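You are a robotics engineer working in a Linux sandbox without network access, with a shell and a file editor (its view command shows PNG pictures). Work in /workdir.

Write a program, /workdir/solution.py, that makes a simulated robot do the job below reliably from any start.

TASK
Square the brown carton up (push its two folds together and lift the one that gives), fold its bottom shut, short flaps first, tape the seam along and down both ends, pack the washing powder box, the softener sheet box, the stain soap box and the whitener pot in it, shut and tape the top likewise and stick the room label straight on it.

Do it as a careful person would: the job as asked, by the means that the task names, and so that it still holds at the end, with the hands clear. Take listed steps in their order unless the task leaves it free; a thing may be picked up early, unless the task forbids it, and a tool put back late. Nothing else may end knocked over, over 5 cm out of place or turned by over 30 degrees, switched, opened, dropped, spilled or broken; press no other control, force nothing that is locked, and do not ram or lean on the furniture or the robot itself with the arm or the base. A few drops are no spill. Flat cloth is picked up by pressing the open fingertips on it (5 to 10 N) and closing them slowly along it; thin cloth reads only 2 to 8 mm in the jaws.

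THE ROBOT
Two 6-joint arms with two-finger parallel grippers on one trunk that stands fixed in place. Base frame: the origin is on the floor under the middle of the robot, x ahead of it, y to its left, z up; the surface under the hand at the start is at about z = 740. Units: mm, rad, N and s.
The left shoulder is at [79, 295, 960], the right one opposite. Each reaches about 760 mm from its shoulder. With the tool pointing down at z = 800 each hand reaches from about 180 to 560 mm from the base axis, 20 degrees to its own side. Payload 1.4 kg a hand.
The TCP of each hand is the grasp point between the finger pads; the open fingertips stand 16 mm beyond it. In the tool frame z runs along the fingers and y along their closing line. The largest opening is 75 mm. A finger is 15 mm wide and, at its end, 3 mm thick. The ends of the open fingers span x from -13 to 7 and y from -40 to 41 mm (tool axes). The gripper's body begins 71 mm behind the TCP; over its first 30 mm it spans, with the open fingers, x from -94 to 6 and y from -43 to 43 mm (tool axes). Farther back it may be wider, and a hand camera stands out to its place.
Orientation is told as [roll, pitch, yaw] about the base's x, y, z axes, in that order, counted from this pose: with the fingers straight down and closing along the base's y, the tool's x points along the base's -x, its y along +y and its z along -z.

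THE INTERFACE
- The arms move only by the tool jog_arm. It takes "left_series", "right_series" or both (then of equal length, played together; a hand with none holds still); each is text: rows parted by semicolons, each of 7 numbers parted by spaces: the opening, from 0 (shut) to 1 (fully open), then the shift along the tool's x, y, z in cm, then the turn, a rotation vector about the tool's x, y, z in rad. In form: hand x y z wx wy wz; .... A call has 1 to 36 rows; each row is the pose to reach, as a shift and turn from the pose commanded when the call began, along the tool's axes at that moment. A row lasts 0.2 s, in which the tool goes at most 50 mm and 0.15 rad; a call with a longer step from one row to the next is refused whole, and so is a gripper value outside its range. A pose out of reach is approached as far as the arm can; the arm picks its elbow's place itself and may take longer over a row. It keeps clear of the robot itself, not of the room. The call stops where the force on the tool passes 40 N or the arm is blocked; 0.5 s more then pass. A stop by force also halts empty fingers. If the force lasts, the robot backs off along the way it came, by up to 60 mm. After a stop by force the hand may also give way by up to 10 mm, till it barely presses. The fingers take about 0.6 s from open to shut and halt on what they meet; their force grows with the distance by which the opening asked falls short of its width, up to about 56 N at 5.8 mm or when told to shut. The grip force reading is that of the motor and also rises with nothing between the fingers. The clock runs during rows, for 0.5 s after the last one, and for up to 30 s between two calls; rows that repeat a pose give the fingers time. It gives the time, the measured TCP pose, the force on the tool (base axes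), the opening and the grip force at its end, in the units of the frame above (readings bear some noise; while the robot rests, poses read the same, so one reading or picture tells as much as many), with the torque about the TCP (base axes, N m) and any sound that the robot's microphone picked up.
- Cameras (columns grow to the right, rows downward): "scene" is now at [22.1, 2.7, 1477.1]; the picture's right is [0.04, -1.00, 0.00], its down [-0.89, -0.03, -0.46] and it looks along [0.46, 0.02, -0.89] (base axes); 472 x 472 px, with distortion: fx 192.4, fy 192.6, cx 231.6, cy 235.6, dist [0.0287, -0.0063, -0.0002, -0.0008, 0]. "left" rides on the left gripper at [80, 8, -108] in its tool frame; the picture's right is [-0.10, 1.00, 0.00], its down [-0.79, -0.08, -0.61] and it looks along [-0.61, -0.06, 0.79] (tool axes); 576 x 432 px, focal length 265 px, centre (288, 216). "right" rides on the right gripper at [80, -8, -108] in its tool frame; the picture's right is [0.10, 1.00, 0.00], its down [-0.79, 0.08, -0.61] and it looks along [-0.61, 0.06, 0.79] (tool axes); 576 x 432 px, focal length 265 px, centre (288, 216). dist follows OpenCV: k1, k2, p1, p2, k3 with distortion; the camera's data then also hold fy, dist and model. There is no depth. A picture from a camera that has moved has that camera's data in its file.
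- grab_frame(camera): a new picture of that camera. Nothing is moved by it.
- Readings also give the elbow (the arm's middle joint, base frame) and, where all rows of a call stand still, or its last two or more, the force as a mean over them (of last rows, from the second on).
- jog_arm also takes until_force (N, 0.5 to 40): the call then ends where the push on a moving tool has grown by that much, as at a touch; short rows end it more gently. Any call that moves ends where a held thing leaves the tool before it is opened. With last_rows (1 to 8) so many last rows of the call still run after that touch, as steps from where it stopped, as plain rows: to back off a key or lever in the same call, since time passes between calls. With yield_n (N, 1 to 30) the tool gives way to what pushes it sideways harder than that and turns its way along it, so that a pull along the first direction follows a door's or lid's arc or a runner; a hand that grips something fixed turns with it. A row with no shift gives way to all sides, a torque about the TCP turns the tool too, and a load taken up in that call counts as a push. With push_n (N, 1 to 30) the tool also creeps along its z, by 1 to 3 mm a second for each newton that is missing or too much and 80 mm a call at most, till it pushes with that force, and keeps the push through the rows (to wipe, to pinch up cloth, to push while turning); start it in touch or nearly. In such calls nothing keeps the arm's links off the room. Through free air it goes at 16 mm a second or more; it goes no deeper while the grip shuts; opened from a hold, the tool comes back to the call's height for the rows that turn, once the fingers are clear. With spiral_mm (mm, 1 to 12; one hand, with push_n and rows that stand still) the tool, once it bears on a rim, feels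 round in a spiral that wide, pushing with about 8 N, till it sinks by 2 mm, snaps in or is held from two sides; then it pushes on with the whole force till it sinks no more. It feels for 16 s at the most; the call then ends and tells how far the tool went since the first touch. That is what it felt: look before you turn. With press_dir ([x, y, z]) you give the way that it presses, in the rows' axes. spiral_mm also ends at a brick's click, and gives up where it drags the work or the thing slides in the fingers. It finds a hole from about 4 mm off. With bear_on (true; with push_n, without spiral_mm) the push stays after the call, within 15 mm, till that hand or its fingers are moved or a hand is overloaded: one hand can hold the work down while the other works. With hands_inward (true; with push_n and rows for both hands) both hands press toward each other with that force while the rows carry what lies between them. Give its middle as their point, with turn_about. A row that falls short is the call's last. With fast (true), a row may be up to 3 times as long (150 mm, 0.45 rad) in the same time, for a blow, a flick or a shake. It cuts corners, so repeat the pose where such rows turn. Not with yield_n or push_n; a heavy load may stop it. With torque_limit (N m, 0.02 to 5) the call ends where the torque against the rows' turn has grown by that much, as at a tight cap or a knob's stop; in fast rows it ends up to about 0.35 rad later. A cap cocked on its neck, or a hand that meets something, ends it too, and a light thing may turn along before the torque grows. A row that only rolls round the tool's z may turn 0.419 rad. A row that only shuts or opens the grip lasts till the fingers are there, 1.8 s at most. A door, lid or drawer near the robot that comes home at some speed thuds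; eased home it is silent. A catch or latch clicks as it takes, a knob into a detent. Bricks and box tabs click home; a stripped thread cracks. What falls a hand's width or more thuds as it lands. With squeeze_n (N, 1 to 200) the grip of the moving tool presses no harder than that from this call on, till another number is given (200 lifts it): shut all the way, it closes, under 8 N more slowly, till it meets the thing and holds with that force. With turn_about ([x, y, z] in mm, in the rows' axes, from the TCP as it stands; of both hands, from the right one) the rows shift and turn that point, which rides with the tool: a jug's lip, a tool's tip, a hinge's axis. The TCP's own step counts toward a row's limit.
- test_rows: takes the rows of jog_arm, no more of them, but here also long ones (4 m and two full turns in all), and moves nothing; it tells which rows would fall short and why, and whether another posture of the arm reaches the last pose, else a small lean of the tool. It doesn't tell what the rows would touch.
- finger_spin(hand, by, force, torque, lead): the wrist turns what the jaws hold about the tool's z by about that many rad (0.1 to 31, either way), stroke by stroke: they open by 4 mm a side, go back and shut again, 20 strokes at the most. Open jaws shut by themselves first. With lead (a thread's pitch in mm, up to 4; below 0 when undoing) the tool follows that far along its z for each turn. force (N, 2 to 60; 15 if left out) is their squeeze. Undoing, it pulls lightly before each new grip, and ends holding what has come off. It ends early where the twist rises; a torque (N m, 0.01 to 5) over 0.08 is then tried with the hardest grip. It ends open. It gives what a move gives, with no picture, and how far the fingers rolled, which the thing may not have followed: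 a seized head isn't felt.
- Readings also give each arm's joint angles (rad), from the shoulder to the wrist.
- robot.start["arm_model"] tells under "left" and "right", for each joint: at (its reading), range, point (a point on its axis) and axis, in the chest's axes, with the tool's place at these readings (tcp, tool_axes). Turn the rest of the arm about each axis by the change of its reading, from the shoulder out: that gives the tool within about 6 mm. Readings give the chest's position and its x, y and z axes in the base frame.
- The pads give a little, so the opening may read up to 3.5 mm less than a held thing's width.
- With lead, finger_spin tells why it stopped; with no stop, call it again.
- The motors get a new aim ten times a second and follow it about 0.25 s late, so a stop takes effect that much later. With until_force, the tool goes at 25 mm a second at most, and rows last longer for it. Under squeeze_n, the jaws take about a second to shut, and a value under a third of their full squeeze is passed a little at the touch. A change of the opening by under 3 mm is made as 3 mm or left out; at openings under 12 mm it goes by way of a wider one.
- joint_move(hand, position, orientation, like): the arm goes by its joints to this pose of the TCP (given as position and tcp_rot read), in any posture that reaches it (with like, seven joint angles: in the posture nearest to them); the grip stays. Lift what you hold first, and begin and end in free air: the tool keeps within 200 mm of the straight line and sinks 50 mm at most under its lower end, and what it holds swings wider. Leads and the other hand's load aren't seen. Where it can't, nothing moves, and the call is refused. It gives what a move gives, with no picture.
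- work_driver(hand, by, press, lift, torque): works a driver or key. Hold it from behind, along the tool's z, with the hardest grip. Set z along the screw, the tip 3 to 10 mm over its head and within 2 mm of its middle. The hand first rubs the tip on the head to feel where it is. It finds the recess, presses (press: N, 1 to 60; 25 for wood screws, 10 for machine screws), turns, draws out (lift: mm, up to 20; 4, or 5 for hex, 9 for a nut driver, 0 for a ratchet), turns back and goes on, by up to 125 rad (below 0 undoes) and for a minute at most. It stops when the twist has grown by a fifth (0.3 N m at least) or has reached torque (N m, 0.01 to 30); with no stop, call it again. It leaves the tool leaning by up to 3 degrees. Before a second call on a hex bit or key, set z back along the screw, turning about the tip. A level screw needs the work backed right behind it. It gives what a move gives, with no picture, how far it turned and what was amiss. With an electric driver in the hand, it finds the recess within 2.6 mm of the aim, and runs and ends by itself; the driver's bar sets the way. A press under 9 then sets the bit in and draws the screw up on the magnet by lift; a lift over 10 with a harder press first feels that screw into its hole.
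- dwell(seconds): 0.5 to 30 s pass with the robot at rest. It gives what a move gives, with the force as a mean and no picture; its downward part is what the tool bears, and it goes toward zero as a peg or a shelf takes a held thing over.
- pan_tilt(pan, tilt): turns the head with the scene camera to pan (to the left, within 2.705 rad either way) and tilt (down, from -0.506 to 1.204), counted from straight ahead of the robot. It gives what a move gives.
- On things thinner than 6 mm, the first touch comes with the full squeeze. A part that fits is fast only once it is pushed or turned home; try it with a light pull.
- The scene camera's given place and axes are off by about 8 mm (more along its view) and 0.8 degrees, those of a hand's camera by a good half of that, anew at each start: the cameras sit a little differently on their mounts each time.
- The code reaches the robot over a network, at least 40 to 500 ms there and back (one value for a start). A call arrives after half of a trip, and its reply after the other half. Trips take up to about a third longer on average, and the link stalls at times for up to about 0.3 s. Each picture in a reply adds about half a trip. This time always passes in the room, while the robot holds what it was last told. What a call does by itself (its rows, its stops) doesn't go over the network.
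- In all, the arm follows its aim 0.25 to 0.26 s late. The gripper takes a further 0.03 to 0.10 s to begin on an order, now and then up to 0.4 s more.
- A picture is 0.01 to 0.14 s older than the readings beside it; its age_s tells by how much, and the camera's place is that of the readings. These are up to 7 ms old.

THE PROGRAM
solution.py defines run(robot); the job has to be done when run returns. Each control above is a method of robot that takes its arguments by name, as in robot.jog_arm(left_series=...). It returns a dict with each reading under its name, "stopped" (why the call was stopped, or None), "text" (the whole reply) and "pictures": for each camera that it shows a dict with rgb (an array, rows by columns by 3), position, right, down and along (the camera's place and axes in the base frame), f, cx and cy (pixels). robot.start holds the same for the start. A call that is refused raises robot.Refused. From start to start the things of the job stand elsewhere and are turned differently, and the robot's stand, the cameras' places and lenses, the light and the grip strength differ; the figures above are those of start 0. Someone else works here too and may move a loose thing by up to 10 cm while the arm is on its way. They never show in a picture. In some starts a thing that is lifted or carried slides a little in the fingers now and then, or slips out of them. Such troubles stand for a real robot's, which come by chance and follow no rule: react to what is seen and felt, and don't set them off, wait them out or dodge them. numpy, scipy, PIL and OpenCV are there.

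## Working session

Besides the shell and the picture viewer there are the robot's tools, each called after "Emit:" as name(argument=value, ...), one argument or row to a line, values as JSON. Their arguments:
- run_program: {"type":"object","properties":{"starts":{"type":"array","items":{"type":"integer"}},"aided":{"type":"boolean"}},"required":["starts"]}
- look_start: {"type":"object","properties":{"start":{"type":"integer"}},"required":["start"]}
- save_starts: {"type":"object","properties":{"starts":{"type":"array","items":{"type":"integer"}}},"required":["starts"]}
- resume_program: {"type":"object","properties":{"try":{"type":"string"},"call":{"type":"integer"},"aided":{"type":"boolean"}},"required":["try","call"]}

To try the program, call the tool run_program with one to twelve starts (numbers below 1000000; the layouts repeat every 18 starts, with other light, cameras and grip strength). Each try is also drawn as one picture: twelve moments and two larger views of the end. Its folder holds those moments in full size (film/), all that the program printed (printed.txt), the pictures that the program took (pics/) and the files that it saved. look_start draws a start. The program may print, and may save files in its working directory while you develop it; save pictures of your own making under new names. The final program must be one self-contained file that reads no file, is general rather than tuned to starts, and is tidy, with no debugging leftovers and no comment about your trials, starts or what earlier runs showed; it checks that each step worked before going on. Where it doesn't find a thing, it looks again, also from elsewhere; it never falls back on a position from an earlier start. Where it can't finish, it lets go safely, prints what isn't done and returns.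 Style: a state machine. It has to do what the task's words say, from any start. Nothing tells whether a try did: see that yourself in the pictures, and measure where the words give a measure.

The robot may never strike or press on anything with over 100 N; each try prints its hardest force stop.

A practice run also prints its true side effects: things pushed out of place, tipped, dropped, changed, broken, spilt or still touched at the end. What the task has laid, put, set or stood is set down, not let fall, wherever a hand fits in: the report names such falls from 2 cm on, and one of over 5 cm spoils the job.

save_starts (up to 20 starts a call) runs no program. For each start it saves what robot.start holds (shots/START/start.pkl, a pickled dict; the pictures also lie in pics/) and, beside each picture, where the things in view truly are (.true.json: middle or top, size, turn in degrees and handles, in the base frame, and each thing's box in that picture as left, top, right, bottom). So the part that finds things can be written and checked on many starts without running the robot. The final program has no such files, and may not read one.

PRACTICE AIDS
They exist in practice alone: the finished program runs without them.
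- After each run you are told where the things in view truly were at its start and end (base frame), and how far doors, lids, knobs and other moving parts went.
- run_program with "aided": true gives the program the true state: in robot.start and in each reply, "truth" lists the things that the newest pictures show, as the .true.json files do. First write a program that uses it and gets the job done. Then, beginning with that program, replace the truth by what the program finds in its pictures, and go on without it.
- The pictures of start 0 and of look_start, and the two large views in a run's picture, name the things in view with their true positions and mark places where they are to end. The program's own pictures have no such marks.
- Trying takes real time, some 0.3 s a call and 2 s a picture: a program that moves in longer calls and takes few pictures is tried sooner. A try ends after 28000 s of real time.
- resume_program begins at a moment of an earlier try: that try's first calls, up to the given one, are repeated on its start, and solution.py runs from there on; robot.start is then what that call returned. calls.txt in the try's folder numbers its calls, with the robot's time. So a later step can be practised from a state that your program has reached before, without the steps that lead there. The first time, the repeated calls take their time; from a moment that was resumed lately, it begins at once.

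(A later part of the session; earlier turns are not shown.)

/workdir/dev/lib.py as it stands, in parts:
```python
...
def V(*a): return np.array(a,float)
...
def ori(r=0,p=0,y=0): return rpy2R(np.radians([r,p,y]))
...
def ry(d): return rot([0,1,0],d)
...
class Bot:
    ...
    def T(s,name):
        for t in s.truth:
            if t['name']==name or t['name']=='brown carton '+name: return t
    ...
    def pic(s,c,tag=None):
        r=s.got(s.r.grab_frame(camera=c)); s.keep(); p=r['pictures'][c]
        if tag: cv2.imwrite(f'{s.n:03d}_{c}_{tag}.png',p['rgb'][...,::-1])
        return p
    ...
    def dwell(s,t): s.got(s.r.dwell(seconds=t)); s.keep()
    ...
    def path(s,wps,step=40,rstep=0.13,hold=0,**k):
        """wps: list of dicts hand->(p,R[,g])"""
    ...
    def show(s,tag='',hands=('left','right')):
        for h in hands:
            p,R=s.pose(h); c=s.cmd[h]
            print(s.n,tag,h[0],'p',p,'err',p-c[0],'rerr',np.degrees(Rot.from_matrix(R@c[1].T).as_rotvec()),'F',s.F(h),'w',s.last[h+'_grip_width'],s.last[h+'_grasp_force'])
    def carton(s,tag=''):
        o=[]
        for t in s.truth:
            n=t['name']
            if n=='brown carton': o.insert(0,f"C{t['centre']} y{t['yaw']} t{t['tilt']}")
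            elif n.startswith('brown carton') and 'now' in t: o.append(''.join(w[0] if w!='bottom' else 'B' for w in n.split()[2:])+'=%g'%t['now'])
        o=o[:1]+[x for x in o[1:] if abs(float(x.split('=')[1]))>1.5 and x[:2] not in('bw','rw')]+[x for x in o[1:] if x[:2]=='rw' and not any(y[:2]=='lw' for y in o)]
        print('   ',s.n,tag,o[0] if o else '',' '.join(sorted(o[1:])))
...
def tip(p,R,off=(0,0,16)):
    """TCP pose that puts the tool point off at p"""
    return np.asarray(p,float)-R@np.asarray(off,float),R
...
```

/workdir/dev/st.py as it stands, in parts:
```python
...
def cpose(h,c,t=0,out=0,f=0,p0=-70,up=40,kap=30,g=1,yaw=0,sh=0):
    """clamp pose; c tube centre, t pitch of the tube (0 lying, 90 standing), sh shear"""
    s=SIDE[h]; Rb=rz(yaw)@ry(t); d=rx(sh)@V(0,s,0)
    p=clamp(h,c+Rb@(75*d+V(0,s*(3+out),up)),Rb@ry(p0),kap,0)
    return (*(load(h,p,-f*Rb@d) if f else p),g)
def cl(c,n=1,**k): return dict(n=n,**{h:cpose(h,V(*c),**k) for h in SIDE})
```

```bash
cd /workdir; cat dev/lib.py; cat dev/st.py; cat solution.py
```

```text
import numpy as np, cv2, time, os, pickle, json
from scipy.spatial.transform import Rotation as Rot
np.set_printoptions(precision=1,suppress=True,linewidth=220)
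R0=np.diag([-1.,1,-1])
def V(*a): return np.array(a,float)
def unit(v): v=np.asarray(v,float); return v/np.linalg.norm(v)
def rpy2R(r): return Rot.from_euler('xyz',r).as_matrix()@R0
def R2rpy(R): return Rot.from_matrix(R@R0).as_euler('xyz')
def ori(r=0,p=0,y=0): return rpy2R(np.radians([r,p,y]))
def rot(ax,deg): return Rot.from_rotvec(unit(ax)*np.radians(deg)).as_matrix()
def rx(d): return rot([1,0,0],d)
def ry(d): return rot([0,1,0],d)
def rz(d): return rot([0,0,1],d)
def frame(z,x):
    z=unit(z); x=unit(np.asarray(x,float)-z*np.dot(x,z)); return np.column_stack([x,np.cross(z,x),z])
SIDE={'left':1,'right':-1}
LO=np.array([-2.58,-1.535,0.035,-1.535,0.035,-2.059]); HI=np.array([3.019,2.059,3.054,1.535,3.106,2.059])
def ik(h,p,R):
    s=SIDE[h]; W=np.asarray(p,float)-R@V(44,0,166.3)-V(60,300*s,960)
    a1=np.arctan2(W[1],W[0]); Q=rz(-np.degrees(a1))@R; z=Q[:,2]
    a5=np.arcsin(np.clip(z[1],-1,1)); ph=np.arctan2(-z[0],-z[2])
    M=(ry(np.degrees(ph))@rx(np.degrees(a5))).T@Q@R0; a6=np.arctan2(M[1,0],M[0,0])
    u=np.hypot(W[0],W[1])-20+74*np.sin(ph); v=W[2]+74*np.cos(ph); d=np.hypot(u,v)
    L1,L2=264,np.hypot(245,60); c=(d*d-L1*L1-L2*L2)/(2*L1*L2)
    e=np.arccos(np.clip(c,-1,1)); a2=np.arctan2(u,v)-np.arctan2(L2*np.sin(e),L1+L2*np.cos(e))
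    a3=e-np.arctan2(245,60); a4=ph-a2-a3
    q=V(-s*a1,a2,a3+np.pi/2,a4+np.pi/2,s*a5+np.pi/2,s*a6)
    mg=min(np.min(q-LO),np.min(HI-q),(L1+L2-d)/60)
    return q,mg
def fk(h,q):
    s=SIDE[h]; D=np.degrees; P=[]
    R=rz(D(-s*q[0])); p=V(60,300*s,960)+R@V(20,0,0); P.append(p)
    R=R@ry(D(q[1])); p=p+R@V(0,0,264); P.append(p)
    R=R@ry(D(q[2])-90); p=p+R@V(245,0,60); P.append(p)
    R=R@ry(D(q[3])-90); p=p+R@V(0,0,-74); P.append(p)
    R=R@rx(s*(D(q[4])-90))@rz(s*D(q[5]))@R0; p=p+R@V(44,0,166.3); P.append(p)
    return P,R
def q6(r,h): q=r[h+'_joint angles']; return V(q[0],q[1],*q[3:])
class Bot:
    def __init__(s,robot,res=None):
        s.r=robot; s.last=robot.start; s.n=0; s.truth=robot.start.get('truth',[])
        s.cmd={h:s.pose(h) for h in ('left','right')}
        s.g={h:min(1,s.last[h+'_grip_width']/74.5) for h in ('left','right')}
        s.log={}; s.strict=True
        if res:
            import glob
            s.log=pickle.load(open(glob.glob(f'/workdir/runs/{res[0]:03d}*/state.pkl')[0],'rb')); s.n=res[1]
            s.cmd,s.g,s.last=s.log[s.n]
        import atexit
    def keep(s):
        s.log[s.n]=(dict(s.cmd),dict(s.g),{k:v for k,v in s.last.items() if k!='pictures'}); pickle.dump(s.log,open('state.pkl','wb'))
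    def got(s,r):
        s.n+=1
        if 'left_position' in r: s.last=r
        if 'truth' in r: s.truth=r['truth']
        return r
    def T(s,name):
        for t in s.truth:
            if t['name']==name or t['name']=='brown carton '+name: return t
    def pose(s,h): return np.array(s.last[h+'_position'],float),rpy2R(s.last[h+'_tcp_rot'])
    def F(s,h): return np.array(s.last[h+'_wrist_force'])
    def pic(s,c,tag=None):
        r=s.got(s.r.grab_frame(camera=c)); s.keep(); p=r['pictures'][c]
        if tag: cv2.imwrite(f'{s.n:03d}_{c}_{tag}.png',p['rgb'][...,::-1])
        return p
    def head(s,pan,tilt): s.got(s.r.pan_tilt(pan=pan,tilt=tilt)); s.keep()
    def dwell(s,t): s.got(s.r.dwell(seconds=t)); s.keep()
    def jm(s,h,p,R,**k):
        s.got(s.r.joint_move(hand=h,position=[float(x) for x in p],orientation=[float(x) for x in R2rpy(R)],**k))
        s.cmd[h]=(np.array(p,float),R); s.keep()
        return s.last
    def path(s,wps,step=40,rstep=0.13,hold=0,**k):
        """wps: list of dicts hand->(p,R[,g])"""
        hands=[h for h in ('left','right') if any(h in w for w in wps)]
        cur={h:(*s.cmd[h],s.g[h]) for h in hands}; rows=[]
        for w in wps:
            nx={h:cur[h] for h in hands}
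            for h in hands:
                if h in w:
                    t=w[h]; nx[h]=(cur[h][0] if t[0] is None else np.array(t[0],float),cur[h][1] if t[1] is None else t[1],t[2] if len(t)>2 else cur[h][2])
            n=max([w.get('n',1)]+[int(np.ceil(max(np.linalg.norm(nx[h][0]-cur[h][0])/w.get('step',step),Rot.from_matrix(cur[h][1].T@nx[h][1]).magnitude()/rstep)-1e-6)) for h in hands])
            for i in range(1,n+1):
                rows.append({h:(cur[h][0]+(nx[h][0]-cur[h][0])*i/n,cur[h][1]@Rot.from_rotvec(Rot.from_matrix(cur[h][1].T@nx[h][1]).as_rotvec()*i/n).as_matrix(),nx[h][2]) for h in hands})
            cur=nx
        rows+=[rows[-1]]*hold
        for h in hands:
            ms=[ik(h,r[h][0],r[h][1]) for r in rows]; i=int(np.argmin([m[1] for m in ms]))
            if ms[i][1]<0:
                print('!! reach',h,'row',i,rows[i][h][0],np.round(ms[i][0],2).tolist(),round(ms[i][1],2))
                if s.strict: raise SystemExit('reach')
        while rows:
            part,rows=rows[:36],rows[36:]; kk=dict(k)
            for h in hands:
                p0,Ra=s.cmd[h]
                kk[h+'_series']='; '.join(' '.join('%.4f'%v for v in [r[h][2],*(Ra.T@(r[h][0]-p0)/10),*Rot.from_matrix(Ra.T@r[h][1]).as_rotvec()]) for r in part)
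            s.got(s.r.jog_arm(**kk))
            for h in hands: s.cmd[h]=part[-1][h][:2]; s.g[h]=part[-1][h][2]
            extra=[l for l in s.last['text'].split('\n') if not l.startswith(('stops so far','clock','left_','right_','left joints','right joints','chest','head'))]
            if extra: print('  #',s.n,[e[:110] for e in extra])
            if s.last['stopped'] or 'push_n' in k or 'yield_n' in k:
                for h in hands: s.cmd[h]=s.pose(h)
            s.keep()
            if s.last['stopped'] and 'until_force' not in k and 'torque_limit' not in k and s.strict: s.show('STOP'); s.carton(); raise SystemExit('stopped')
            if 'out of reach' in s.last['text'] and s.strict: print(s.last['text'][:600]); raise SystemExit('short')
            if s.last['stopped']: break
        return s.last
    def move(s,**k):
        w={h:k.pop(h) for h in ('left','right','n') if h in k}
        return s.path([w],**k)
    def settle(s,tol=1.5,it=3,**tg):
        for i in range(it):
            w={}
            for h,t in tg.items():
                p,R=s.pose(h); e=np.array(t[0])-p
                if np.linalg.norm(e)>tol: w[h]=(s.cmd[h][0]+e*0.9,s.cmd[h][1])
            if not w: break
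            s.path([w],hold=1)
    def show(s,tag='',hands=('left','right')):
        for h in hands:
            p,R=s.pose(h); c=s.cmd[h]
            print(s.n,tag,h[0],'p',p,'err',p-c[0],'rerr',np.degrees(Rot.from_matrix(R@c[1].T).as_rotvec()),'F',s.F(h),'w',s.last[h+'_grip_width'],s.last[h+'_grasp_force'])
    def carton(s,tag=''):
        o=[]
        for t in s.truth:
            n=t['name']
            if n=='brown carton': o.insert(0,f"C{t['centre']} y{t['yaw']} t{t['tilt']}")
            elif n.startswith('brown carton') and 'now' in t: o.append(''.join(w[0] if w!='bottom' else 'B' for w in n.split()[2:])+'=%g'%t['now'])
        o=o[:1]+[x for x in o[1:] if abs(float(x.split('=')[1]))>1.5 and x[:2] not in('bw','rw')]+[x for x in o[1:] if x[:2]=='rw' and not any(y[:2]=='lw' for y in o)]
        print('   ',s.n,tag,o[0] if o else '',' '.join(sorted(o[1:])))
    def save(s):
        pickle.dump((s.cmd,s.g),open(f'state_{s.n}.pkl','wb'))
def project(pic,P):
    d=np.atleast_2d(P)-pic['position']; z=d@pic['along']; x=d@pic['right']/z; y=d@pic['down']/z
    if 'dist' in pic:
        k1,k2,p1,p2,k3=pic['dist']; r2=x*x+y*y; g=1+k1*r2+k2*r2*r2+k3*r2**3
        x,y=x*g+2*p1*x*y+p2*(r2+2*x*x),y*g+p1*(r2+2*y*y)+2*p2*x*y
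    return np.column_stack([pic['cx']+pic['f']*x,pic['cy']+pic.get('fy',pic['f'])*y])
def rays(pic,uv):
    uv=np.atleast_2d(np.asarray(uv,float))
    K=np.array([[pic['f'],0,pic['cx']],[0,pic.get('fy',pic['f']),pic['cy']],[0,0,1]])
    n=cv2.undistortPoints(uv.reshape(-1,1,2),K,np.array(pic.get('dist',np.zeros(5)),float)).reshape(-1,2)
    return n[:,:1]*pic['right']+n[:,1:]*pic['down']+np.array(pic['along'])
def ground(pic,uv,z=740):
    d=rays(pic,uv); return pic['position']+d*((z-pic['position'][2])/d[:,2:])
def loadpic(f):
    p={k:(np.array(v) if isinstance(v,list) else v) for k,v in json.load(open(f[:-4]+'.json')).items()}
    p['rgb']=cv2.imread(f)[...,::-1].copy(); return p
def lookpose(h,target,R,dist,ang=17):
    cam=V(80,8*SIDE[h],-108); d=V(-np.sin(np.radians(ang)),0,np.cos(np.radians(ang)))
    return np.asarray(target,float)-R@(cam+d*dist),R
def tip(p,R,off=(0,0,16)):
    """TCP pose that puts the tool point off at p"""
    return np.asarray(p,float)-R@np.asarray(off,float),R
def jac(h,q,off=(0,0,0)):
    P,R=fk(h,q); p=P[-1]+R@np.asarray(off,float); J=np.zeros((6,6))
    for i in range(6):
        d=np.zeros(6); d[i]=1e-5; P2,R2=fk(h,q+d)
        J[:3,i]=(P2[-1]+R2@np.asarray(off,float)-p)/1e-5/1000; J[3:,i]=Rot.from_matrix(R2@R.T).as_rotvec()/1e-5
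    return J
def jshow(b,h):
    q=q6(b.last,h); qc=ik(h,*b.cmd[h])[0]; tau=jac(h,q).T@np.r_[b.F(h),b.last[h+'_torque']]
    print('      J',h[0],'dq',np.round(q-qc,3).tolist(),'tau',np.round(tau,2).tolist())
KJ=V(80,80,80,11,11,11)
def load(h,pose,f,off=(0,0,16),m=(0,0,0)):
    """command that holds the hand at pose while its tip pushes with force f"""
    q=ik(h,*pose[:2])[0]; dq=jac(h,q,off).T@np.r_[f,m]/KJ
    P,R=fk(h,q+dq); return (P[-1],R,*pose[2:])
def clamp(h,c,Rc,kap=35,half=78):
    s=SIDE[h]; k=np.radians(kap)
    z=V(0,-s*np.cos(k),-np.sin(k)); x=V(0,-s*np.sin(k),np.cos(k))
    return tip(c+Rc@V(0,s*half,0),Rc@frame(z,x))
def both(c,Rc,f=0,half=78,g=0.8,kap=35,**k):
    w=dict(k)
    for h in SIDE:
        p=clamp(h,c,Rc,kap,half); w[h]=(*(load(h,p,Rc@V(0,-SIDE[h]*f,0)) if f else p),g)
    return w
from lib import *
def flat_pose(b):
    t=b.T('brown carton'); Y=rz(t['yaw']+90); c=V(*t['centre']); c[2]=740
    return c-75*Y[:,1],t['yaw']+90
def drag(b,goal):
    c,a=flat_pose(b); G=0.02
    def w(c,a,z,f=0,**k):
        o=dict(k)
        for h,s in SIDE.items():
            p=tip(c+rz(a)@V(0,s*120,z),ori(0,-10,a-s*10)); o[h]=(*(load(h,p,[0,0,-f]) if f else p),G)
        return o
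    b.path([w(c,a,120),w(c,a,25),w(c,a,6,n=3),w(c,a,6,6,n=2)],hold=2); b.show()
    b.path([w(goal,0,6,6,step=15)],hold=2); b.carton()
    c,a=flat_pose(b); goal=goal+(goal-c)
    b.path([w(goal,-a,6,6,step=15)],hold=2); b.carton()
    c,a=flat_pose(b)
    b.path([w(c,a,6,n=2),w(c,a,60,n=4)]); b.carton()
def square(b,yB,top=116,wait=4):
    c,a=flat_pose(b); Y=rz(a); offL=V(0,20,16); gL=.53
    P=lambda y,z: c+Y@V(0,y,z)
    RL=Y@ori(-25); RR=Y@ori(5); ey=Y[:,1]; ez=V(0,0,1)
    b.path([dict(left=(*tip(P(205,70),RL,offL),gL),right=(*tip(P(-200,70),RR),.02)),dict(left=tip(P(203,25),RL,offL),right=tip(P(-198,25),RR)),dict(left=tip(P(203,-4),RL,offL),right=tip(P(-196,-6),RR),n=3)],hold=2); b.show()
    for f,z in ((3,0),(8,0),(14,0),(14,10),(14,20),(18,30),(22,40),(22,60)):
        b.move(left=load('left',tip(P(182-z*z/440,z-1),RL,offL),-f*ey+ez*(f*z/370+(1 if z else -1)),offL),right=load('right',tip(P(-192,0),RR),f*ey-5*ez),n=2,hold=1)
    b.show(); b.carton()
    off=V(0,20,14)
    def step(th,f,yC=-196,zC=0,al=5,n=3):
        k=np.clip((th-18)/72,0,1); t=np.radians(th)
        A=P(yC+153+220*np.cos(t),2+220*np.sin(t)); C=P(yC,zC); d=unit(C-A)
        RL=Y@ry(-25*k)@ori(-25-10*min(1,2*k)); RR=Y@ry(-10*k)@ori(al)
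        return dict(left=load('left',tip(A,RL,off),f*d,off),right=load('right',tip(C,RR),-f*(d@ey)*ey-2*(zC<1)*ez),n=n)
    for s in ((20,12),(25,7),(35,5),(45,4),(55,3),(60,1,-196,10,10)):
        b.path([step(*s)],hold=1); b.carton()
    yC=yB-150-c[1]
    b.path([step(68,1,(yC-196)/2,15,25),step(78,1,yC,15,35),step(90,1,yC,15,45)],hold=1); b.carton()
    b.path([step(t,1,yC,15,58,n=1) for t in range(90,top-5,4)],hold=2); b.carton('top'); b.show()
    for i in range(wait): b.dwell(30)
    b.path([step(t,0,yC,15,58,n=1) for t in range(top-8,89,-3)],hold=1); b.carton()
    p,R=b.cmd['left']; b.path([dict(left=(p+(0,50,15),R),n=10),dict(left=(p+(0,130,20),R),n=8)]); b.carton()
    p,R=b.cmd['right']; b.path([dict(right=(p+(0,-50,40),R)),dict(right=(p+(0,-80,150),R))]); b.carton()
def tube(b):
    """centre and axes (x: bottom to top, y: towards the front wall)"""
    f=V(*b.T('brown carton')['centre']); k=b.T('back wall'); 
    return (f+V(*k['centre']))/2,f-V(*k['centre']),V(*k['axis'])
def tipover(b,c,yaw,goal,z1,p0=-50,f=8,ang=90,g=.8,lift=55):
    Y=rz(yaw)
    b.path([both(c+V(0,0,90),Y@ry(p0+10),half=130,g=g),both(c,Y@ry(p0),half=110,g=g)],hold=1)
    b.path([both(c,Y@ry(p0),half=78,n=4,g=g),both(c,Y@ry(p0),f,n=3,g=g)],hold=2); b.show(); b.carton()
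    hi=V(*goal,max(c[2],z1)+lift)
    b.path([both(hi,ry(p0),f,n=5,g=g)],hold=1); b.carton()
    b.path([both(hi+V(0,0,(z1-max(c[2],z1))*max(0,t-45)/45),ry(p0+t),f,g=g) for t in range(5,ang+1,5)],hold=1); b.show(); b.carton()
    b.path([both(V(*goal,z1-5),ry(p0+ang),f,n=6,g=g)],hold=2); b.show(); b.carton()
    b.path([both(V(*goal,z1),ry(p0+ang),0,n=3,g=g),both(V(*goal,z1+10),ry(p0+ang),0,half=120,n=3,g=g),both(V(*goal,z1+80),ry(0),0,half=150,g=g)],hold=1); b.carton()
def clearp(h,q):
    P,R=fk(h,q); o=[]
    for a,b_,r in ((P[1],P[2],32),(P[2],P[3],35),(P[3],P[3]+R[:,2]*90,40)):
        for t in np.linspace(0,1,6):
            p=a+(b_-a)*t; o.append(np.hypot(max(p[0]-155,0),max(p[2]-890,0))-r)
    return min(o)
def margin(h,poses):
    m=9
    for p in poses:
        q,g=ik(h,*p[:2]); m=min(m,g,clearp(h,q)/100)
    return m
def tipover(b,c,yaw,goal,z1,f=8,ang=90,g=.8,lift=55,kap=35):
    Y=rz(yaw); I=np.eye(3); top=max(c[2],z1)+lift; G=V(*goal,0); Z=V(0,0,1)
    A=[(c+90*Z,Y,10,130,0,1),(c,Y,0,110,0,1)]
    B=[(c,Y,0,78,0,4),(c,Y,0,78,f,3)]
    C=[((c+G)/2*(1,1,0)+Z*top,rz(yaw/2),0,78,f,5)]+[(G+Z*(top+(z1+lift-top)*max(0,t-45)/45),I,t,78,f,1) for t in range(5,ang+1,5)]
    D=[(G+Z*(z1-5),I,ang,78,f,6)]
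    E=[(G+Z*z1,I,ang,78,0,3),(G+Z*(z1+10),I,ang,120,0,3),(G+Z*(z1+80),I,ang-30,150,0,1)]
    def pose(h,w,p0):
        R=w[1]@ry(p0+w[2]); p=clamp(h,w[0],R,kap,w[3])
        return (*(load(h,p,R@V(0,-SIDE[h]*w[4],0)) if w[4] else p),g)
    P0={}
    for h in SIDE:
        sc={p0:margin(h,[pose(h,w,p0) for w in A+B+C[::3]+D+E]) for p0 in range(-70,-19,5)}; P0[h]=max(sc,key=sc.get); print(h,P0[h],round(sc[P0[h]],2))
    for part in (A,B,C,D,E):
        b.path([dict(n=w[5],**{h:pose(h,w,P0[h]) for h in SIDE}) for w in part],hold=2); b.carton()
        if part is B or part is D: b.show()
def standup(b,c,yaw,th,goal,f=8,g=1,kap=30,up=40,lift=55):
    """tall tube with centre c, corner angle th -> standing bottom up"""
    Z=V(0,0,1); G=V(*goal,0); z1=863
    def pose(h,w,p0):
        c,yw,t,th,out,f=w[:6]; s=SIDE[h]; Rb=rz(yw)@ry(t); L=rx(th-90)
        R=Rb@L@ry(p0)
        at=c+Rb@(V(0,s*75,0)+L@V(0,s*(3+out),up))
        p=clamp(h,at,R,kap,0)
        return (*(load(h,p,Rb@V(0,-s*f,0)) if f else p),g)
    A=[(c+70*Z,yaw,10,th,50,0,1),(c,yaw,0,th,30,0,1)]
    B=[(c,yaw,0,th,0,0,4),(c,yaw,0,th,0,f,3)]
    B2=[(c*(1,1,0)+Z*853,yaw,0,90,0,f,3)]
    C=[((c+G)/2*(1,1,0)+Z*(z1+lift),yaw/2,0,90,0,f,5)]+[(G+Z*(z1+lift),0,t,90,0,f,1) for t in range(5,91,5)]
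    D=[(G+Z*(z1-5),0,90,90,0,f,6)]
    E=[(G+Z*z1,0,90,90,0,0,3),(G+Z*(z1+10),0,90,90,40,0,3),(G+Z*(z1+80),0,60,90,70,0,1)]
    P0={}
    for h in SIDE:
        sc={p0:min(.15,margin(h,[pose(h,w,p0) for w in A+B+C[::3]+D+E])) for p0 in range(-90,-19,5)}; P0[h]=max(sc,key=sc.get); print(h,P0[h],round(sc[P0[h]],2))
    for part in (A,B[:1],B[1:],B2,C[:1],C[1:10],C[10:],D,E):
        b.path([dict(n=w[6],**{h:pose(h,w,P0[h]) for h in SIDE}) for w in part],hold=2); b.carton()
        if part is B2 or part is D: b.show()
def cpose(h,c,t=0,out=0,f=0,p0=-70,up=40,kap=30,g=1,yaw=0,sh=0):
    """clamp pose; c tube centre, t pitch of the tube (0 lying, 90 standing), sh shear"""
    s=SIDE[h]; Rb=rz(yaw)@ry(t); d=rx(sh)@V(0,s,0)
    p=clamp(h,c+Rb@(75*d+V(0,s*(3+out),up)),Rb@ry(p0),kap,0)
    return (*(load(h,p,-f*Rb@d) if f else p),g)
def cl(c,n=1,**k): return dict(n=n,**{h:cpose(h,V(*c),**k) for h in SIDE})
import sys; sys.path.insert(0,'/workdir/dev')
from st import *
def run(robot):
    b=Bot(robot,res=(22,21))
    x=408; yB=42; c=V(x,yB-75,853); off=V(0,20,14)
    def A(th): t=np.radians(th); return tip([x,yB+3+220*np.cos(t),742+220*np.sin(t)],ry(-25)@ori(-35),off)
    b.path([dict(left=A(t)) for t in range(110,91,-3)],hold=1); b.carton()
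    L=cpose('left',c,p0=-70); print(ik('left',*L[:2]), ik('right',*cpose('right',c)[:2]))
    Rm=A(90)[1]@Rot.from_rotvec(Rot.from_matrix(A(90)[1].T@L[1]).as_rotvec()*.4).as_matrix()
    b.path([dict(left=tip([x,yB+12,950],A(90)[1],off),n=3),dict(left=tip([x,yB+8,900],Rm,off),n=4)],hold=1); b.carton()
    b.path([dict(left=(*L[:2],.53),n=6),dict(left=L,n=2)],hold=1); b.carton()
    b.path([dict(right=(*tip([x,yB-175,800],ori(58)),1),n=4),dict(right=cpose('right',c,out=20),n=4)],hold=1); b.carton()
    b.path([cl(c,n=3),cl(c,f=8,n=3)],hold=2); b.carton(); b.show()
    b.path([cl((x-10,-25,915),f=8,n=5)],hold=1); b.carton()
    for a in (45,90):
        b.path([cl((x-10,-25,915),f=8,t=t) for t in range(a-40,a+1,5)],hold=1); b.carton()
    b.path([cl((x-10,-25,858),f=8,t=90,n=6)],hold=2); b.carton(); b.show()
    b.path([cl((x-10,-25,863),t=90,n=3),cl((x-10,-25,863),t=90,out=25,n=4)],hold=2); b.carton()
    b.dwell(3); b.pic('scene'); b.carton()
```

View /workdir/start0/pics/000_scene.png

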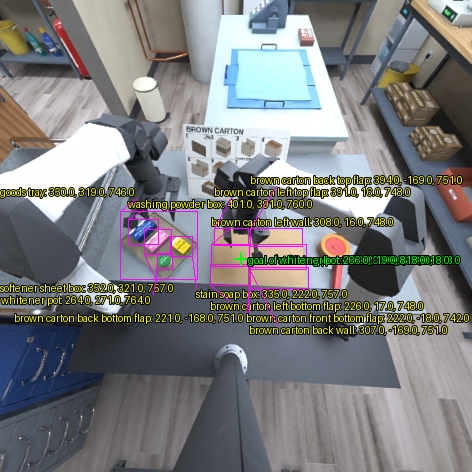

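```bash
cd /workdir; ls runs/023_start0 runs/023_start0/film runs/023_start0/pics; cat runs/023_start0/printed.txt; cat runs/023_start0/calls.txt | cut -c1-150; ls tmp pics; cat shots/0/pics/000_scene.true.json | head -c 5000
```

```text
runs/023_start0:
calls.txt
film
film.png
pics
printed.txt
solution.py
state.pkl

runs/023_start0/film:
00_0s.png
01_6s.png
02_13s.png
03_18s.png
04_24s.png
05_30s.png
06_43s.png
07_48s.png
08_56s.png
09_64s.png
10_64s.png
11_64s.png

runs/023_start0/pics:
044_scene.json
044_scene.png
    22  C[406.0, 35.0, 853.0] y89.0 t93 lw=101.6
(array([ 0.2,  0.6,  2.5, -1.3,  0.8,  1.7]), np.float64(0.22091241475071288)) (array([ 0. ,  0.6,  2.5, -1.2,  0.6,  1.6]), np.float64(0.3044362995557004))
    23  C[406.0, 32.0, 853.0] y89.0 t95 lw=103.3
    24  C[397.0, 36.0, 855.0] y57.0 t93 lw=100.4
    25  C[421.0, 39.0, 948.0] y-50.0 t71 lw=103.2
    26  C[403.0, 43.0, 979.0] y-43.0 t78 lw=102.5
26  l p [393.8  49.4 900.6] err [6.1 4.2 0.4] rerr [0.1 0.2 2.1] F [-0.5  2.4  2.9] w 74.9 0.1
26  r p [ 393.4 -115.2  895.3] err [ 5.1 -3.5 -2.8] rerr [-0.6  0.4 -1.5] F [ 0.4 -2.4  0.8] w 74.6 0.0
    27  C[387.0, 51.0, 1044.0] y-47.0 t78 lw=98.6
  # 28 ['heard: thud']
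    28  C[488.0, 63.0, 882.0] y-136.0 t96 ltf=1.7 lw=61.5
    29  C[484.0, 59.0, 871.0] y-110.0 t94 lw=46.4
    30  C[493.0, 52.0, 866.0] y-107.0 t91 btf=2 lw=40.8
30  l p [436.   48.8 884.6] err [ 1.3 -1.8 11.2] rerr [-0.4 -1.  -0.4] F [ 0.  -0.6  3.4] w 74.9 0.1
30  r p [ 437.1 -101.1  877.7] err [ 1.2 -0.2  5.7] rerr [-1.2 -1.2  0.5] F [ 0.6 -0.6  3.1] w 74.6 0.0
    31  C[478.0, 51.0, 864.0] y-110.0 t90 btf=1.8 lw=47
    33  C[478.0, 51.0, 864.0] y-110.0 t90 lw=47
1 3.8 s jog_arm
2 6.5 s jog_arm
3 7.9 s jog_arm
4 9.7 s jog_arm
5 12.7 s jog_arm
6 14.0 s jog_arm
7 15.2 s jog_arm
8 16.5 s jog_arm
9 17.8 s jog_arm
10 19.0 s jog_arm
11 20.2 s jog_arm
12 21.4 s jog_arm
13 22.6 s jog_arm
14 24.1 s jog_arm
15 25.5 s jog_arm
16 26.9 s jog_arm
17 28.3 s jog_arm
18 29.8 s jog_arm
19 31.2 s jog_arm
20 33.8 s jog_arm
21 36.3 s jog_arm
22 38.5 s jog_arm
23 40.7 s jog_arm
24 43.4 s jog_arm
25 46.2 s jog_arm
26 48.4 s jog_arm
27 50.2 s jog_arm
28 52.9 s jog_arm
29 55.6 s jog_arm
30 57.9 s jog_arm
31 60.3 s jog_arm
32 64.0 s dwell
33 64.1 s grab_frame
pics:

tmp:
a.png
b.png
c.png
f2.py
flip.py
kin.py
pe.py
r.py
scenes0.png
scenes1.png
top.py
{"time_s": 0.0, "things": [{"name": "brown carton", "centre": [308.0, -19.0, 742.0], "size": [220.0, 96.0, 4.0], "yaw": -90.0, "tilt": 0, "foot_top_z": [740.0, 743.0]}, {"name": "washing powder box", "centre": [401.0, 391.0, 760.0], "size": [100.0, 52.0, 32.0], "yaw": 145.0, "tilt": 0, "foot_top_z": [744.0, 776.0], "box": [128, 219, 158, 244]}, {"name": "brown carton inside", "top": [266.0, -19.0, 818.0], "size": [208.0, 138.0], "yaw": -90.0}, {"name": "softener sheet box", "centre": [352.0, 321.0, 757.0], "size": [95.0, 50.0, 26.0], "yaw": 145.0, "tilt": 0, "foot_top_z": [744.0, 770.0], "box": [144, 229, 171, 254]}, {"name": "stain soap box", "centre":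 [335.0, 222.0, 757.0], "size": [46.0, 72.0, 26.0], "yaw": 145.0, "tilt": 0, "foot_top_z": [744.0, 770.0], "box": [170, 236, 192, 256]}, {"name": "whitener pot", "centre": [264.0, 271.0, 764.0], "size": [51.0, 51.0, 40.0], "yaw": 145.0, "tilt": 0, "foot_top_z": [744.0, 784.0], "box": [157, 253, 172, 269]}, {"name": "room label", "centre": [550.0, -365.0, 815.0], "size": [76.0, 114.0, 0.0], "yaw": -108.0, "tilt": 0, "foot_top_z": [814.0, 816.0]}, {"name": "brown carton left bottom flap", "centre": [226.0, 17.0, 748.0], "handles": [[196.0, -7.0, 749.0]], "moves": "turns", "axis": [-0.01, -1.0, 0.03], "pivot": [264.0, 16.0, 748.0], "now": 0.0, "shut_open": [90.0, 0.0], "box": [210, 264, 248, 285]}, {"name": "brown carton left wall", "centre": [308.0, 16.0, 748.0], "moves": "turns", "axis": [-1.0, 0.01, 0.0], "pivot": [308.0, -59.0, 749.0], "now": 2.0, "shut_open": [90.0, 0.0], "box": [211, 244, 249, 266]}, {"name": "brown carton front bottom flap", "centre": [222.0, -18.0, 742.0], "handles": [[192.0, 17.0, 742.0]], "moves": "turns", "axis": [0.01, 1.0, 0.0], "pivot": [260.0, -19.0, 742.0], "now": 0.0, "shut_open": [90.0, 0.0], "box": [248, 267, 250, 285]}, {"name": "brown carton left top flap", "centre": [391.0, 16.0, 748.0], "handles": [[421.0, 16.0, 748.0]], "moves": "turns", "axis": [0.01, 1.0, -0.03], "pivot": [353.0, 16.0, 748.0], "now": 0.0, "shut_open": [90.0, 0.0], "box": [214, 228, 248, 245]}, {"name": "brown carton front top flap", "centre": [395.0, -19.0, 742.0], "handles": [[424.0, -20.0, 742.0]], "moves": "turns", "axis": [-0.01, -1.0, 0.0], "pivot": [356.0, -19.0, 742.0], "now": 0.0, "shut_open": [90.0, 0.0]}, {"name": "brown carton back bottom flap", "centre": [221.0, -168.0, 751.0], "handles": [[191.0, -204.0, 751.0]], "moves": "turns", "axis": [-0.01, -1.0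, 0.0], "pivot": [259.0, -169.0, 751.0], "now": 0.0, "shut_open": [90.0, 0.0], "box": [250, 267, 308, 288]}, {"name": "brown carton back wall", "centre": [307.0, -169.0, 751.0], "moves": "turns", "axis": [-1.0, 0.01, 0.0], "pivot": [307.0, -279.0, 749.0], "now": 178.0, "shut_open": [90.0, 0.0], "box": [249, 244, 306, 269]}, {"name": "goods tray", "centre": [350.0, 319.0, 746.0], "size": [190.0, 270.0, 12.0], "yaw": 145.0, "tilt": 0, "foot_top_z": [740.0, 752.0], "box": [120, 211, 197, 279]}, {"name": "brown carton back top flap", "centre": [394.0, -169.0, 751.0], "handles": [[423.0, -169.0, 751.0]], "moves": "turns", "axis": [0.01, 1.0, 0.0], "pivot": [355.0, -169.0, 751.0], "now": 0.0, "shut_open": [90.0, 0.0], "box": [250, 228, 302, 246]}]}
```

View /workdir/runs/023_start0/film.png

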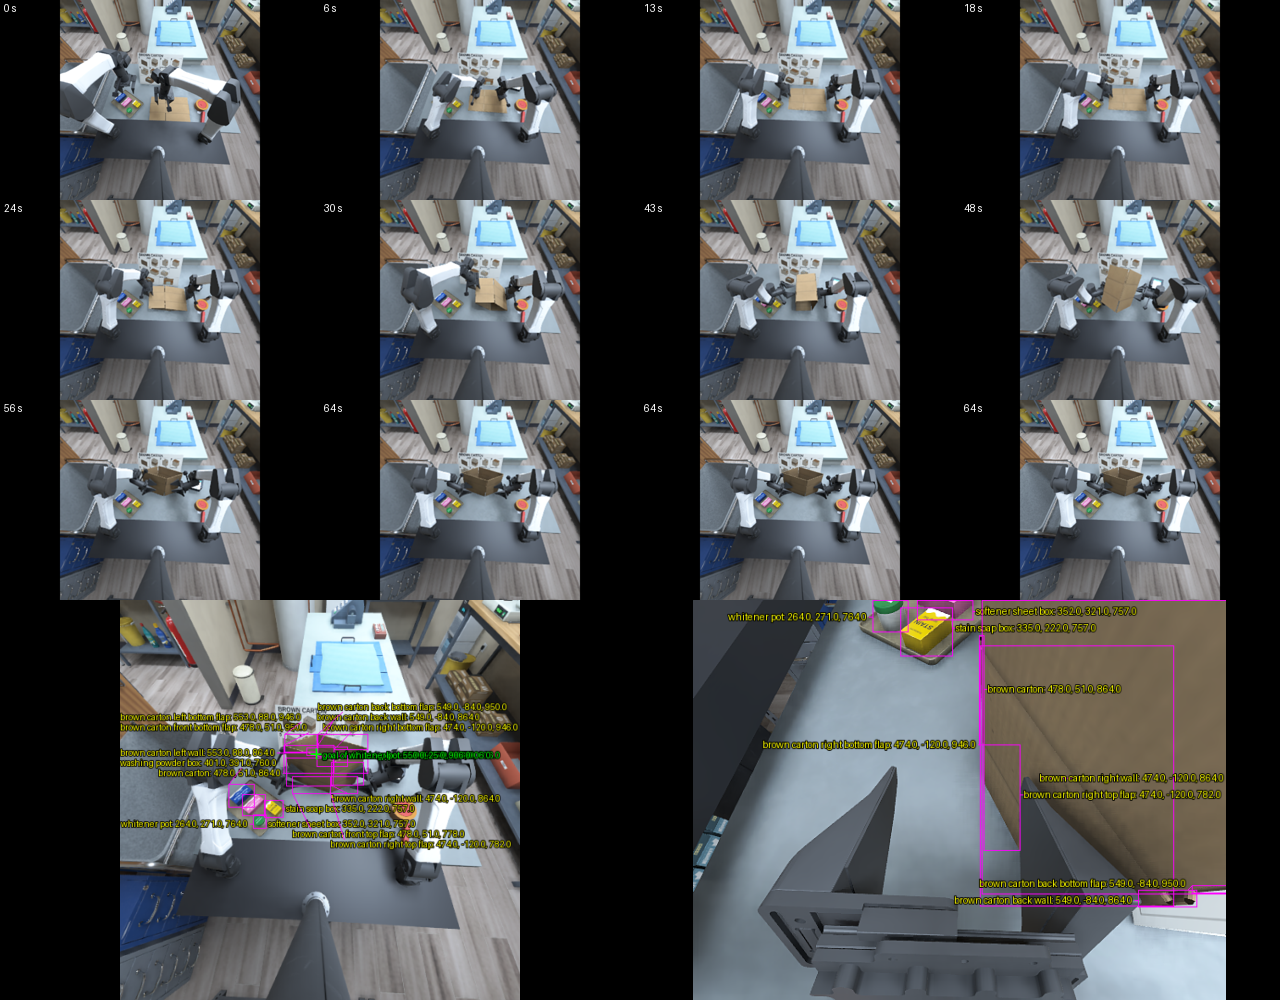

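```bash
cd /workdir; for d in runs/00[2-9]* runs/010*; do echo $d: $(ls $d/pics | grep png) $(ls $d | grep png); done; cat dev/mont.py; cat tmp/top.py
```

```text
runs/002_start1: 000_left.png 000_right.png 000_scene.png
runs/003_start6: 000_left.png 000_right.png 000_scene.png 002_scene.png 005_right.png 008_right.png 010_right.png 012_right.png 015_right.png 017_right.png 020_right.png film.png
runs/004_start0: 000_left.png 000_right.png 000_scene.png 002_scene.png 004_right.png 007_right.png 009_right.png 013_right.png 015_right.png 018_right.png 021_right.png 024_right.png 028_right.png 029_scene.png 004_right_board.png 006_right_board2.png 008_right_board3.png 011_right_label.png 013_right_label2.png 015_right_label3.png 018_right_gun.png 020_right_gun3.png 023_right_gun4.png film.png
runs/005_start0: 000_left.png 000_right.png 000_scene.png 008_left.png 009_right.png 010_scene.png 015_left.png 017_right.png 025_left.png 026_right.png 027_scene.png 007_left_a.png 008_right_a.png 009_scene_a.png 014_left_b.png 015_right_b.png 022_left_c.png 023_right_c.png 024_scene_c.png film.png
runs/006_start0: 000_left.png 000_right.png 000_scene.png 011_right.png 018_right.png 009_right_b.png 015_right_c.png film.png
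runs/007_start0: 000_left.png 000_right.png 000_scene.png 008_left.png 009_right.png 016_left.png 018_right.png 007_left_b.png 008_right_b.png 014_left_c.png 015_right_c.png film.png
runs/008_start0: 029_scene.png 023_scene_a.png film.png
runs/009_start16: 000_left.png 000_right.png 000_scene.png 003_scene.png 005_right.png 008_right.png 010_right.png 014_left.png 017_left.png 019_left.png film.png
runs/009_start2: 000_left.png 000_right.png 000_scene.png 003_scene.png 005_right.png 008_right.png 010_right.png 014_left.png 016_left.png 019_left.png film.png
runs/009_start6: 000_left.png 000_right.png 000_scene.png 003_scene.png 005_right.png 008_right.png 010_right.png 014_left.png 017_left.png 019_left.png film.png
runs/009_start8: 000_left.png 000_right.png 000_scene.png 003_scene.png 005_right.png 008_right.png 010_right.png 014_left.png 016_left.png 018_left.png film.png
runs/010_start0: 029_scene.png 035_scene.png 023_scene_a.png 028_scene_b.png film.png
import sys,cv2,numpy as np,glob,os
# usage: mont.py out cols scale files...
out,cols,sc=sys.argv[1],int(sys.argv[2]),float(sys.argv[3])
ims=[]
for f in sys.argv[4:]:
    im=cv2.imread(f)
    if 'right' in os.path.basename(f) or 'left' in os.path.basename(f): im=im[::-1,::-1].copy()
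    im=cv2.resize(im,None,fx=sc,fy=sc,interpolation=cv2.INTER_CUBIC if sc>1 else cv2.INTER_AREA)
    cv2.putText(im,os.path.basename(f)[:-4],(4,16),0,0.55,(0,255,255),2)
    ims.append(im)
H=max(i.shape[0] for i in ims);W=max(i.shape[1] for i in ims)
rows=(len(ims)+cols-1)//cols
g=np.zeros((rows*H,cols*W,3),np.uint8)
for k,i in enumerate(ims): g[k//cols*H:k//cols*H+i.shape[0],k%cols*W:k%cols*W+i.shape[1]]=i
cv2.imwrite(out,g)
import sys; sys.path.insert(0,'/workdir/dev')
from lib import *
import glob
def topview(p,z=740,x0=120,x1=820,y0=-600,y1=560,mm=2.3):
    X,Y=np.meshgrid(np.arange(x1,x0,-mm),np.arange(y1,y0,-mm),indexing='ij')
    uv=project(p,np.column_stack([X.ravel(),Y.ravel(),np.full(X.size,z)])).astype(np.float32)
    im=cv2.remap(p['rgb'][...,::-1].copy(),uv[:,0].reshape(X.shape),uv[:,1].reshape(X.shape),cv2.INTER_CUBIC)
    for x in range(200,x1,100): cv2.line(im,(0,int((x1-x)/mm)),(8,int((x1-x)/mm)),(0,255,255)); cv2.putText(im,str(x),(10,int((x1-x)/mm)+4),0,.35,(0,255,255))
    for y in range(-500,y1,100):
        for x in range(200,x1,100): cv2.circle(im,(int((y1-y)/mm),int((x1-x)/mm)),1,(0,0,255) if y else (0,255,0),-1)
    return im
if __name__=='__main__':
    ims=[]
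    for s in range(18):
        p=pickle.load(open(f'shots/{s}/start.pkl','rb'))['pictures']['scene']
        im=topview(p); cv2.putText(im,str(s),(440,20),0,.7,(0,255,255),2); ims.append(im)
    cv2.imwrite('tmp/a.png',np.vstack([np.hstack(ims[i:i+3]) for i in range(0,18,3)]))
```

```bash
cd /workdir; python dev/mont.py tmp/a.png 3 1 runs/004_start0/018_right_gun.png runs/004_start0/020_right_gun3.png runs/004_start0/023_right_gun4.png runs/004_start0/004_right_board.png runs/004_start0/006_right_board2.png runs/004_start0/008_right_board3.png
```

```text
(no output)
```

View /workdir/tmp/a.png

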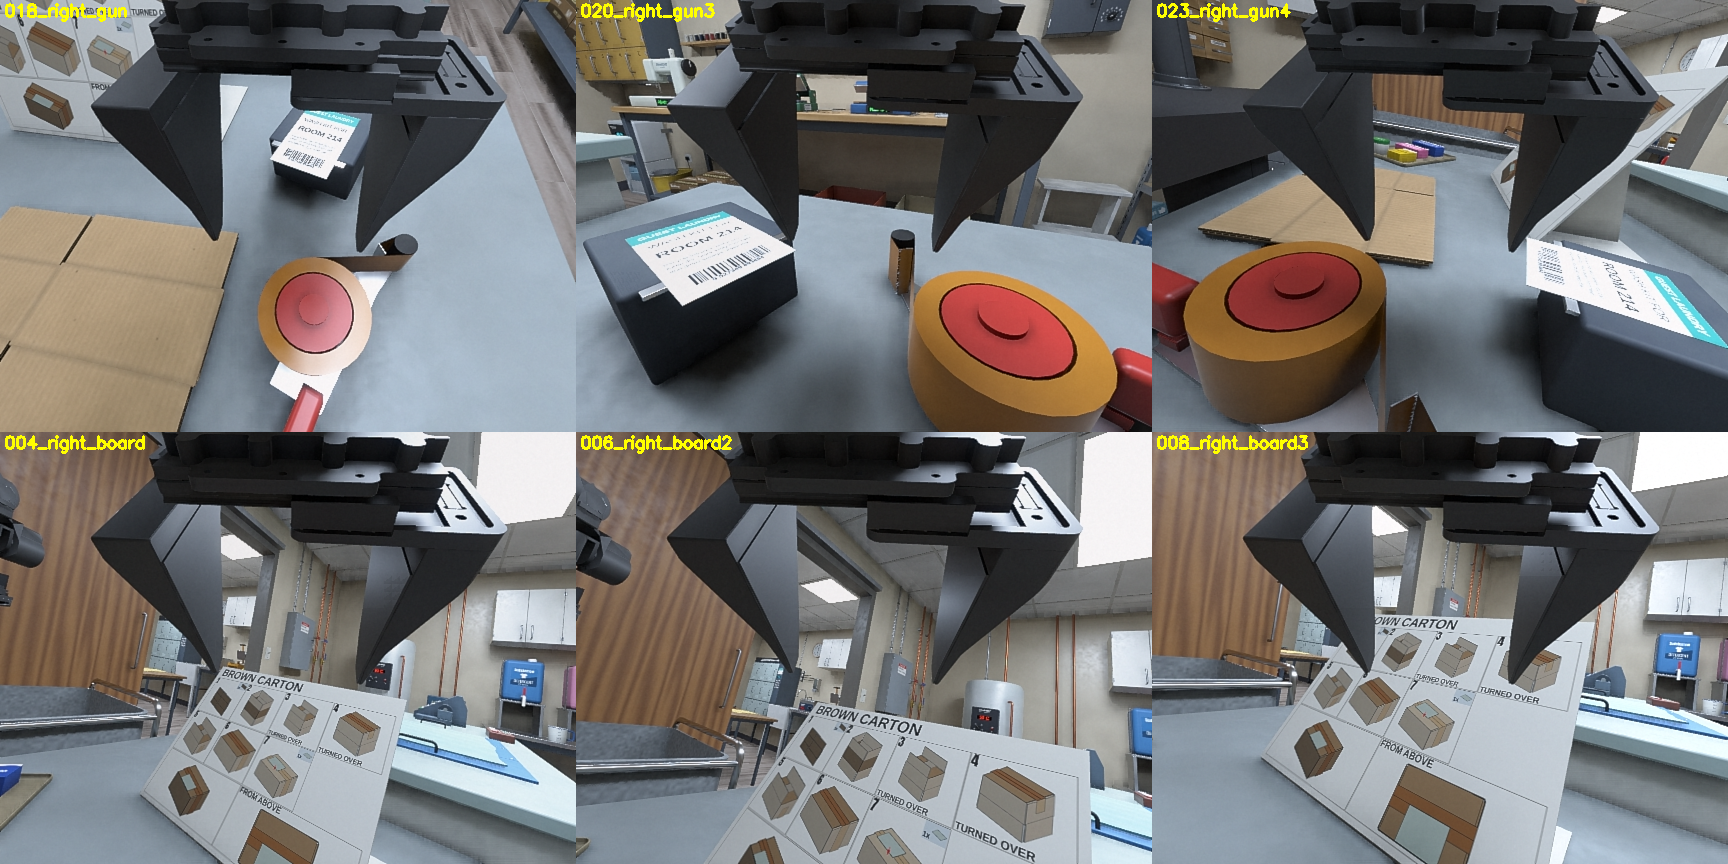

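```bash
cd /workdir; python - <<'E'
import cv2,numpy as np,glob
def c(f,x0,y0,x1,y1,s):
    im=cv2.imread(f)[::-1,::-1][y0:y1,x0:x1]; return cv2.resize(im,(560,560),interpolation=cv2.INTER_CUBIC)
a=c('runs/004_start0/018_right_gun.png',300,200,440,340,4)
b=c('runs/004_start0/020_right_gun3.png',280,210,400,330,4)
d=c('runs/004_start0/023_right_gun4.png',190,292,330,432,4)
cv2.imwrite('tmp/a.png',np.hstack([a,b,d]))
E
python dev/mont.py tmp/b.png 3 1 runs/009_start2/pics/005_right.png runs/009_start6/pics/005_right.png runs/009_start8/pics/005_right.png
```

```text
(no output)
```

View /workdir/tmp/a.png

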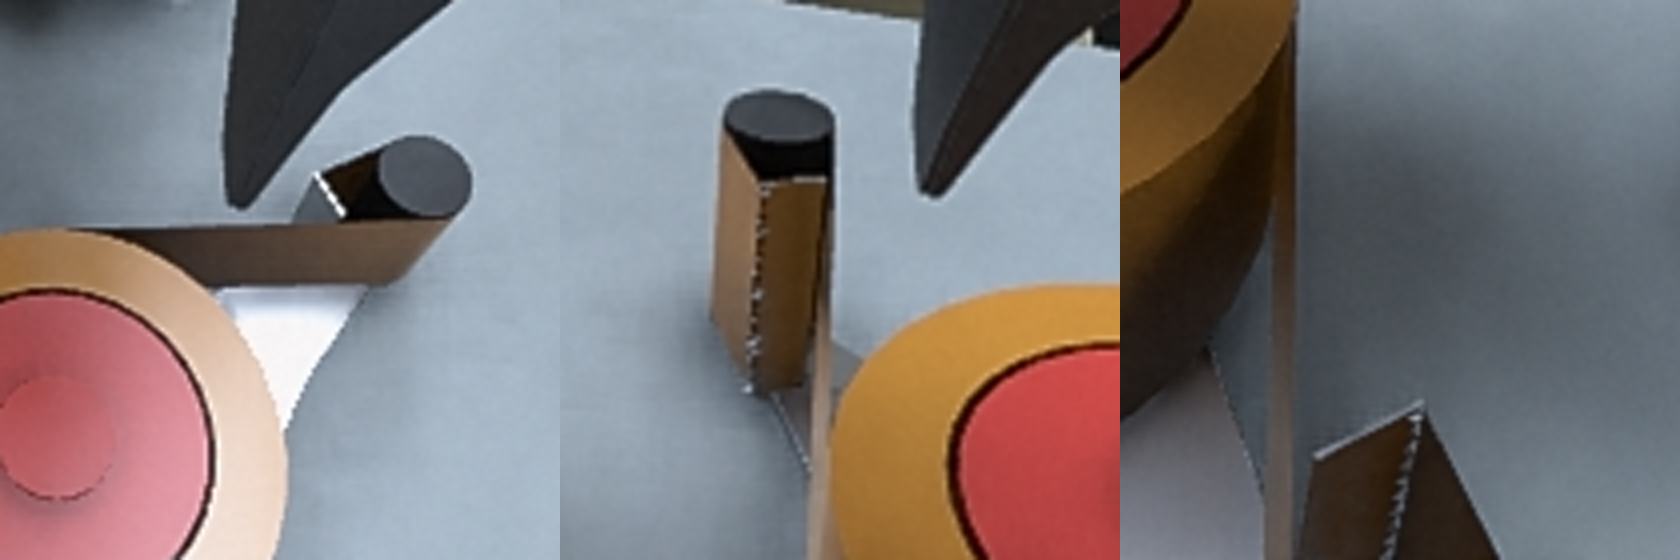

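View /workdir/tmp/b.png

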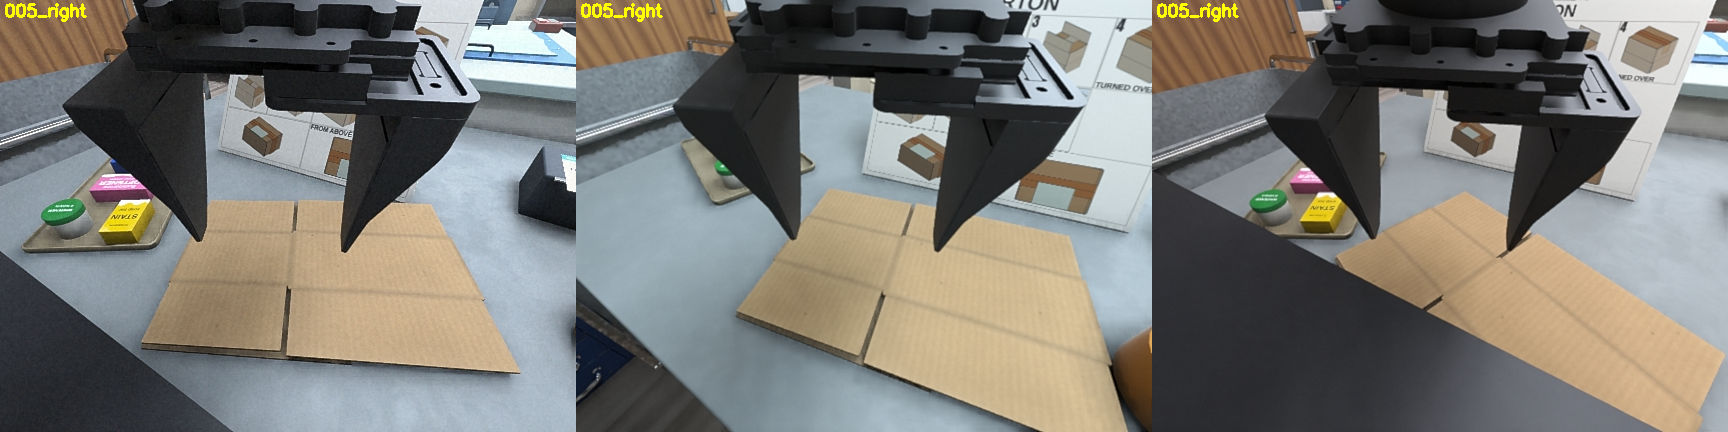

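```bash
cd /workdir; cat > solution.py <<'E'
import sys; sys.path.insert(0,'/workdir/dev')
from st import *
def run(robot):
    b=Bot(robot,res=(22,21))
    x=408; yB=42; c=V(x,yB-75,853); off=V(0,20,14)
    def A(th): t=np.radians(th); return tip([x,yB+3+220*np.cos(t),742+220*np.sin(t)],ry(-25)@ori(-35),off)
    b.path([dict(left=A(t)) for t in range(110,85,-3)],hold=1); b.carton(); b.show()
    p,R=b.cmd['right']
    b.path([dict(right=(p+(0,-50,15),R),n=4),dict(right=cpose('right',c,out=60,g=.02),n=4),dict(right=cpose('right',c,out=15),n=4)],hold=1); b.carton()
    L=cpose('left',c,out=4)
    Rm=A(90)[1]@Rot.from_rotvec(Rot.from_matrix(A(90)[1].T@L[1]).as_rotvec()*.4).as_matrix()
    b.path([dict(left=tip([x,yB+20,950],A(90)[1],off),n=3),dict(left=tip([x,yB+16,900],Rm,off),n=4)],hold=1); b.carton()
    b.path([dict(left=(*L[:2],.53),n=6),dict(left=L,n=2)],hold=1); b.carton()
    f=14
    b.path([cl(c,n=3),cl(c,f=f,n=3)],hold=2); b.carton(); b.show()
    b.path([cl((x-10,-25,915),f=f,n=5)],hold=1); b.carton()
    for a in (45,90):
        b.path([cl((x-10,-25,915),f=f,t=t) for t in range(a-40,a+1,5)],hold=1); b.carton()
    b.path([cl((x-10,-25,858),f=f,t=90,n=6)],hold=2); b.carton(); b.show()
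    b.path([cl((x-10,-25,863),t=90,n=3),cl((x-10,-25,863),t=90,out=40,n=6)],hold=2); b.carton()
    b.dwell(3); b.pic('scene'); b.carton()
E
```

```text
(no output)
```

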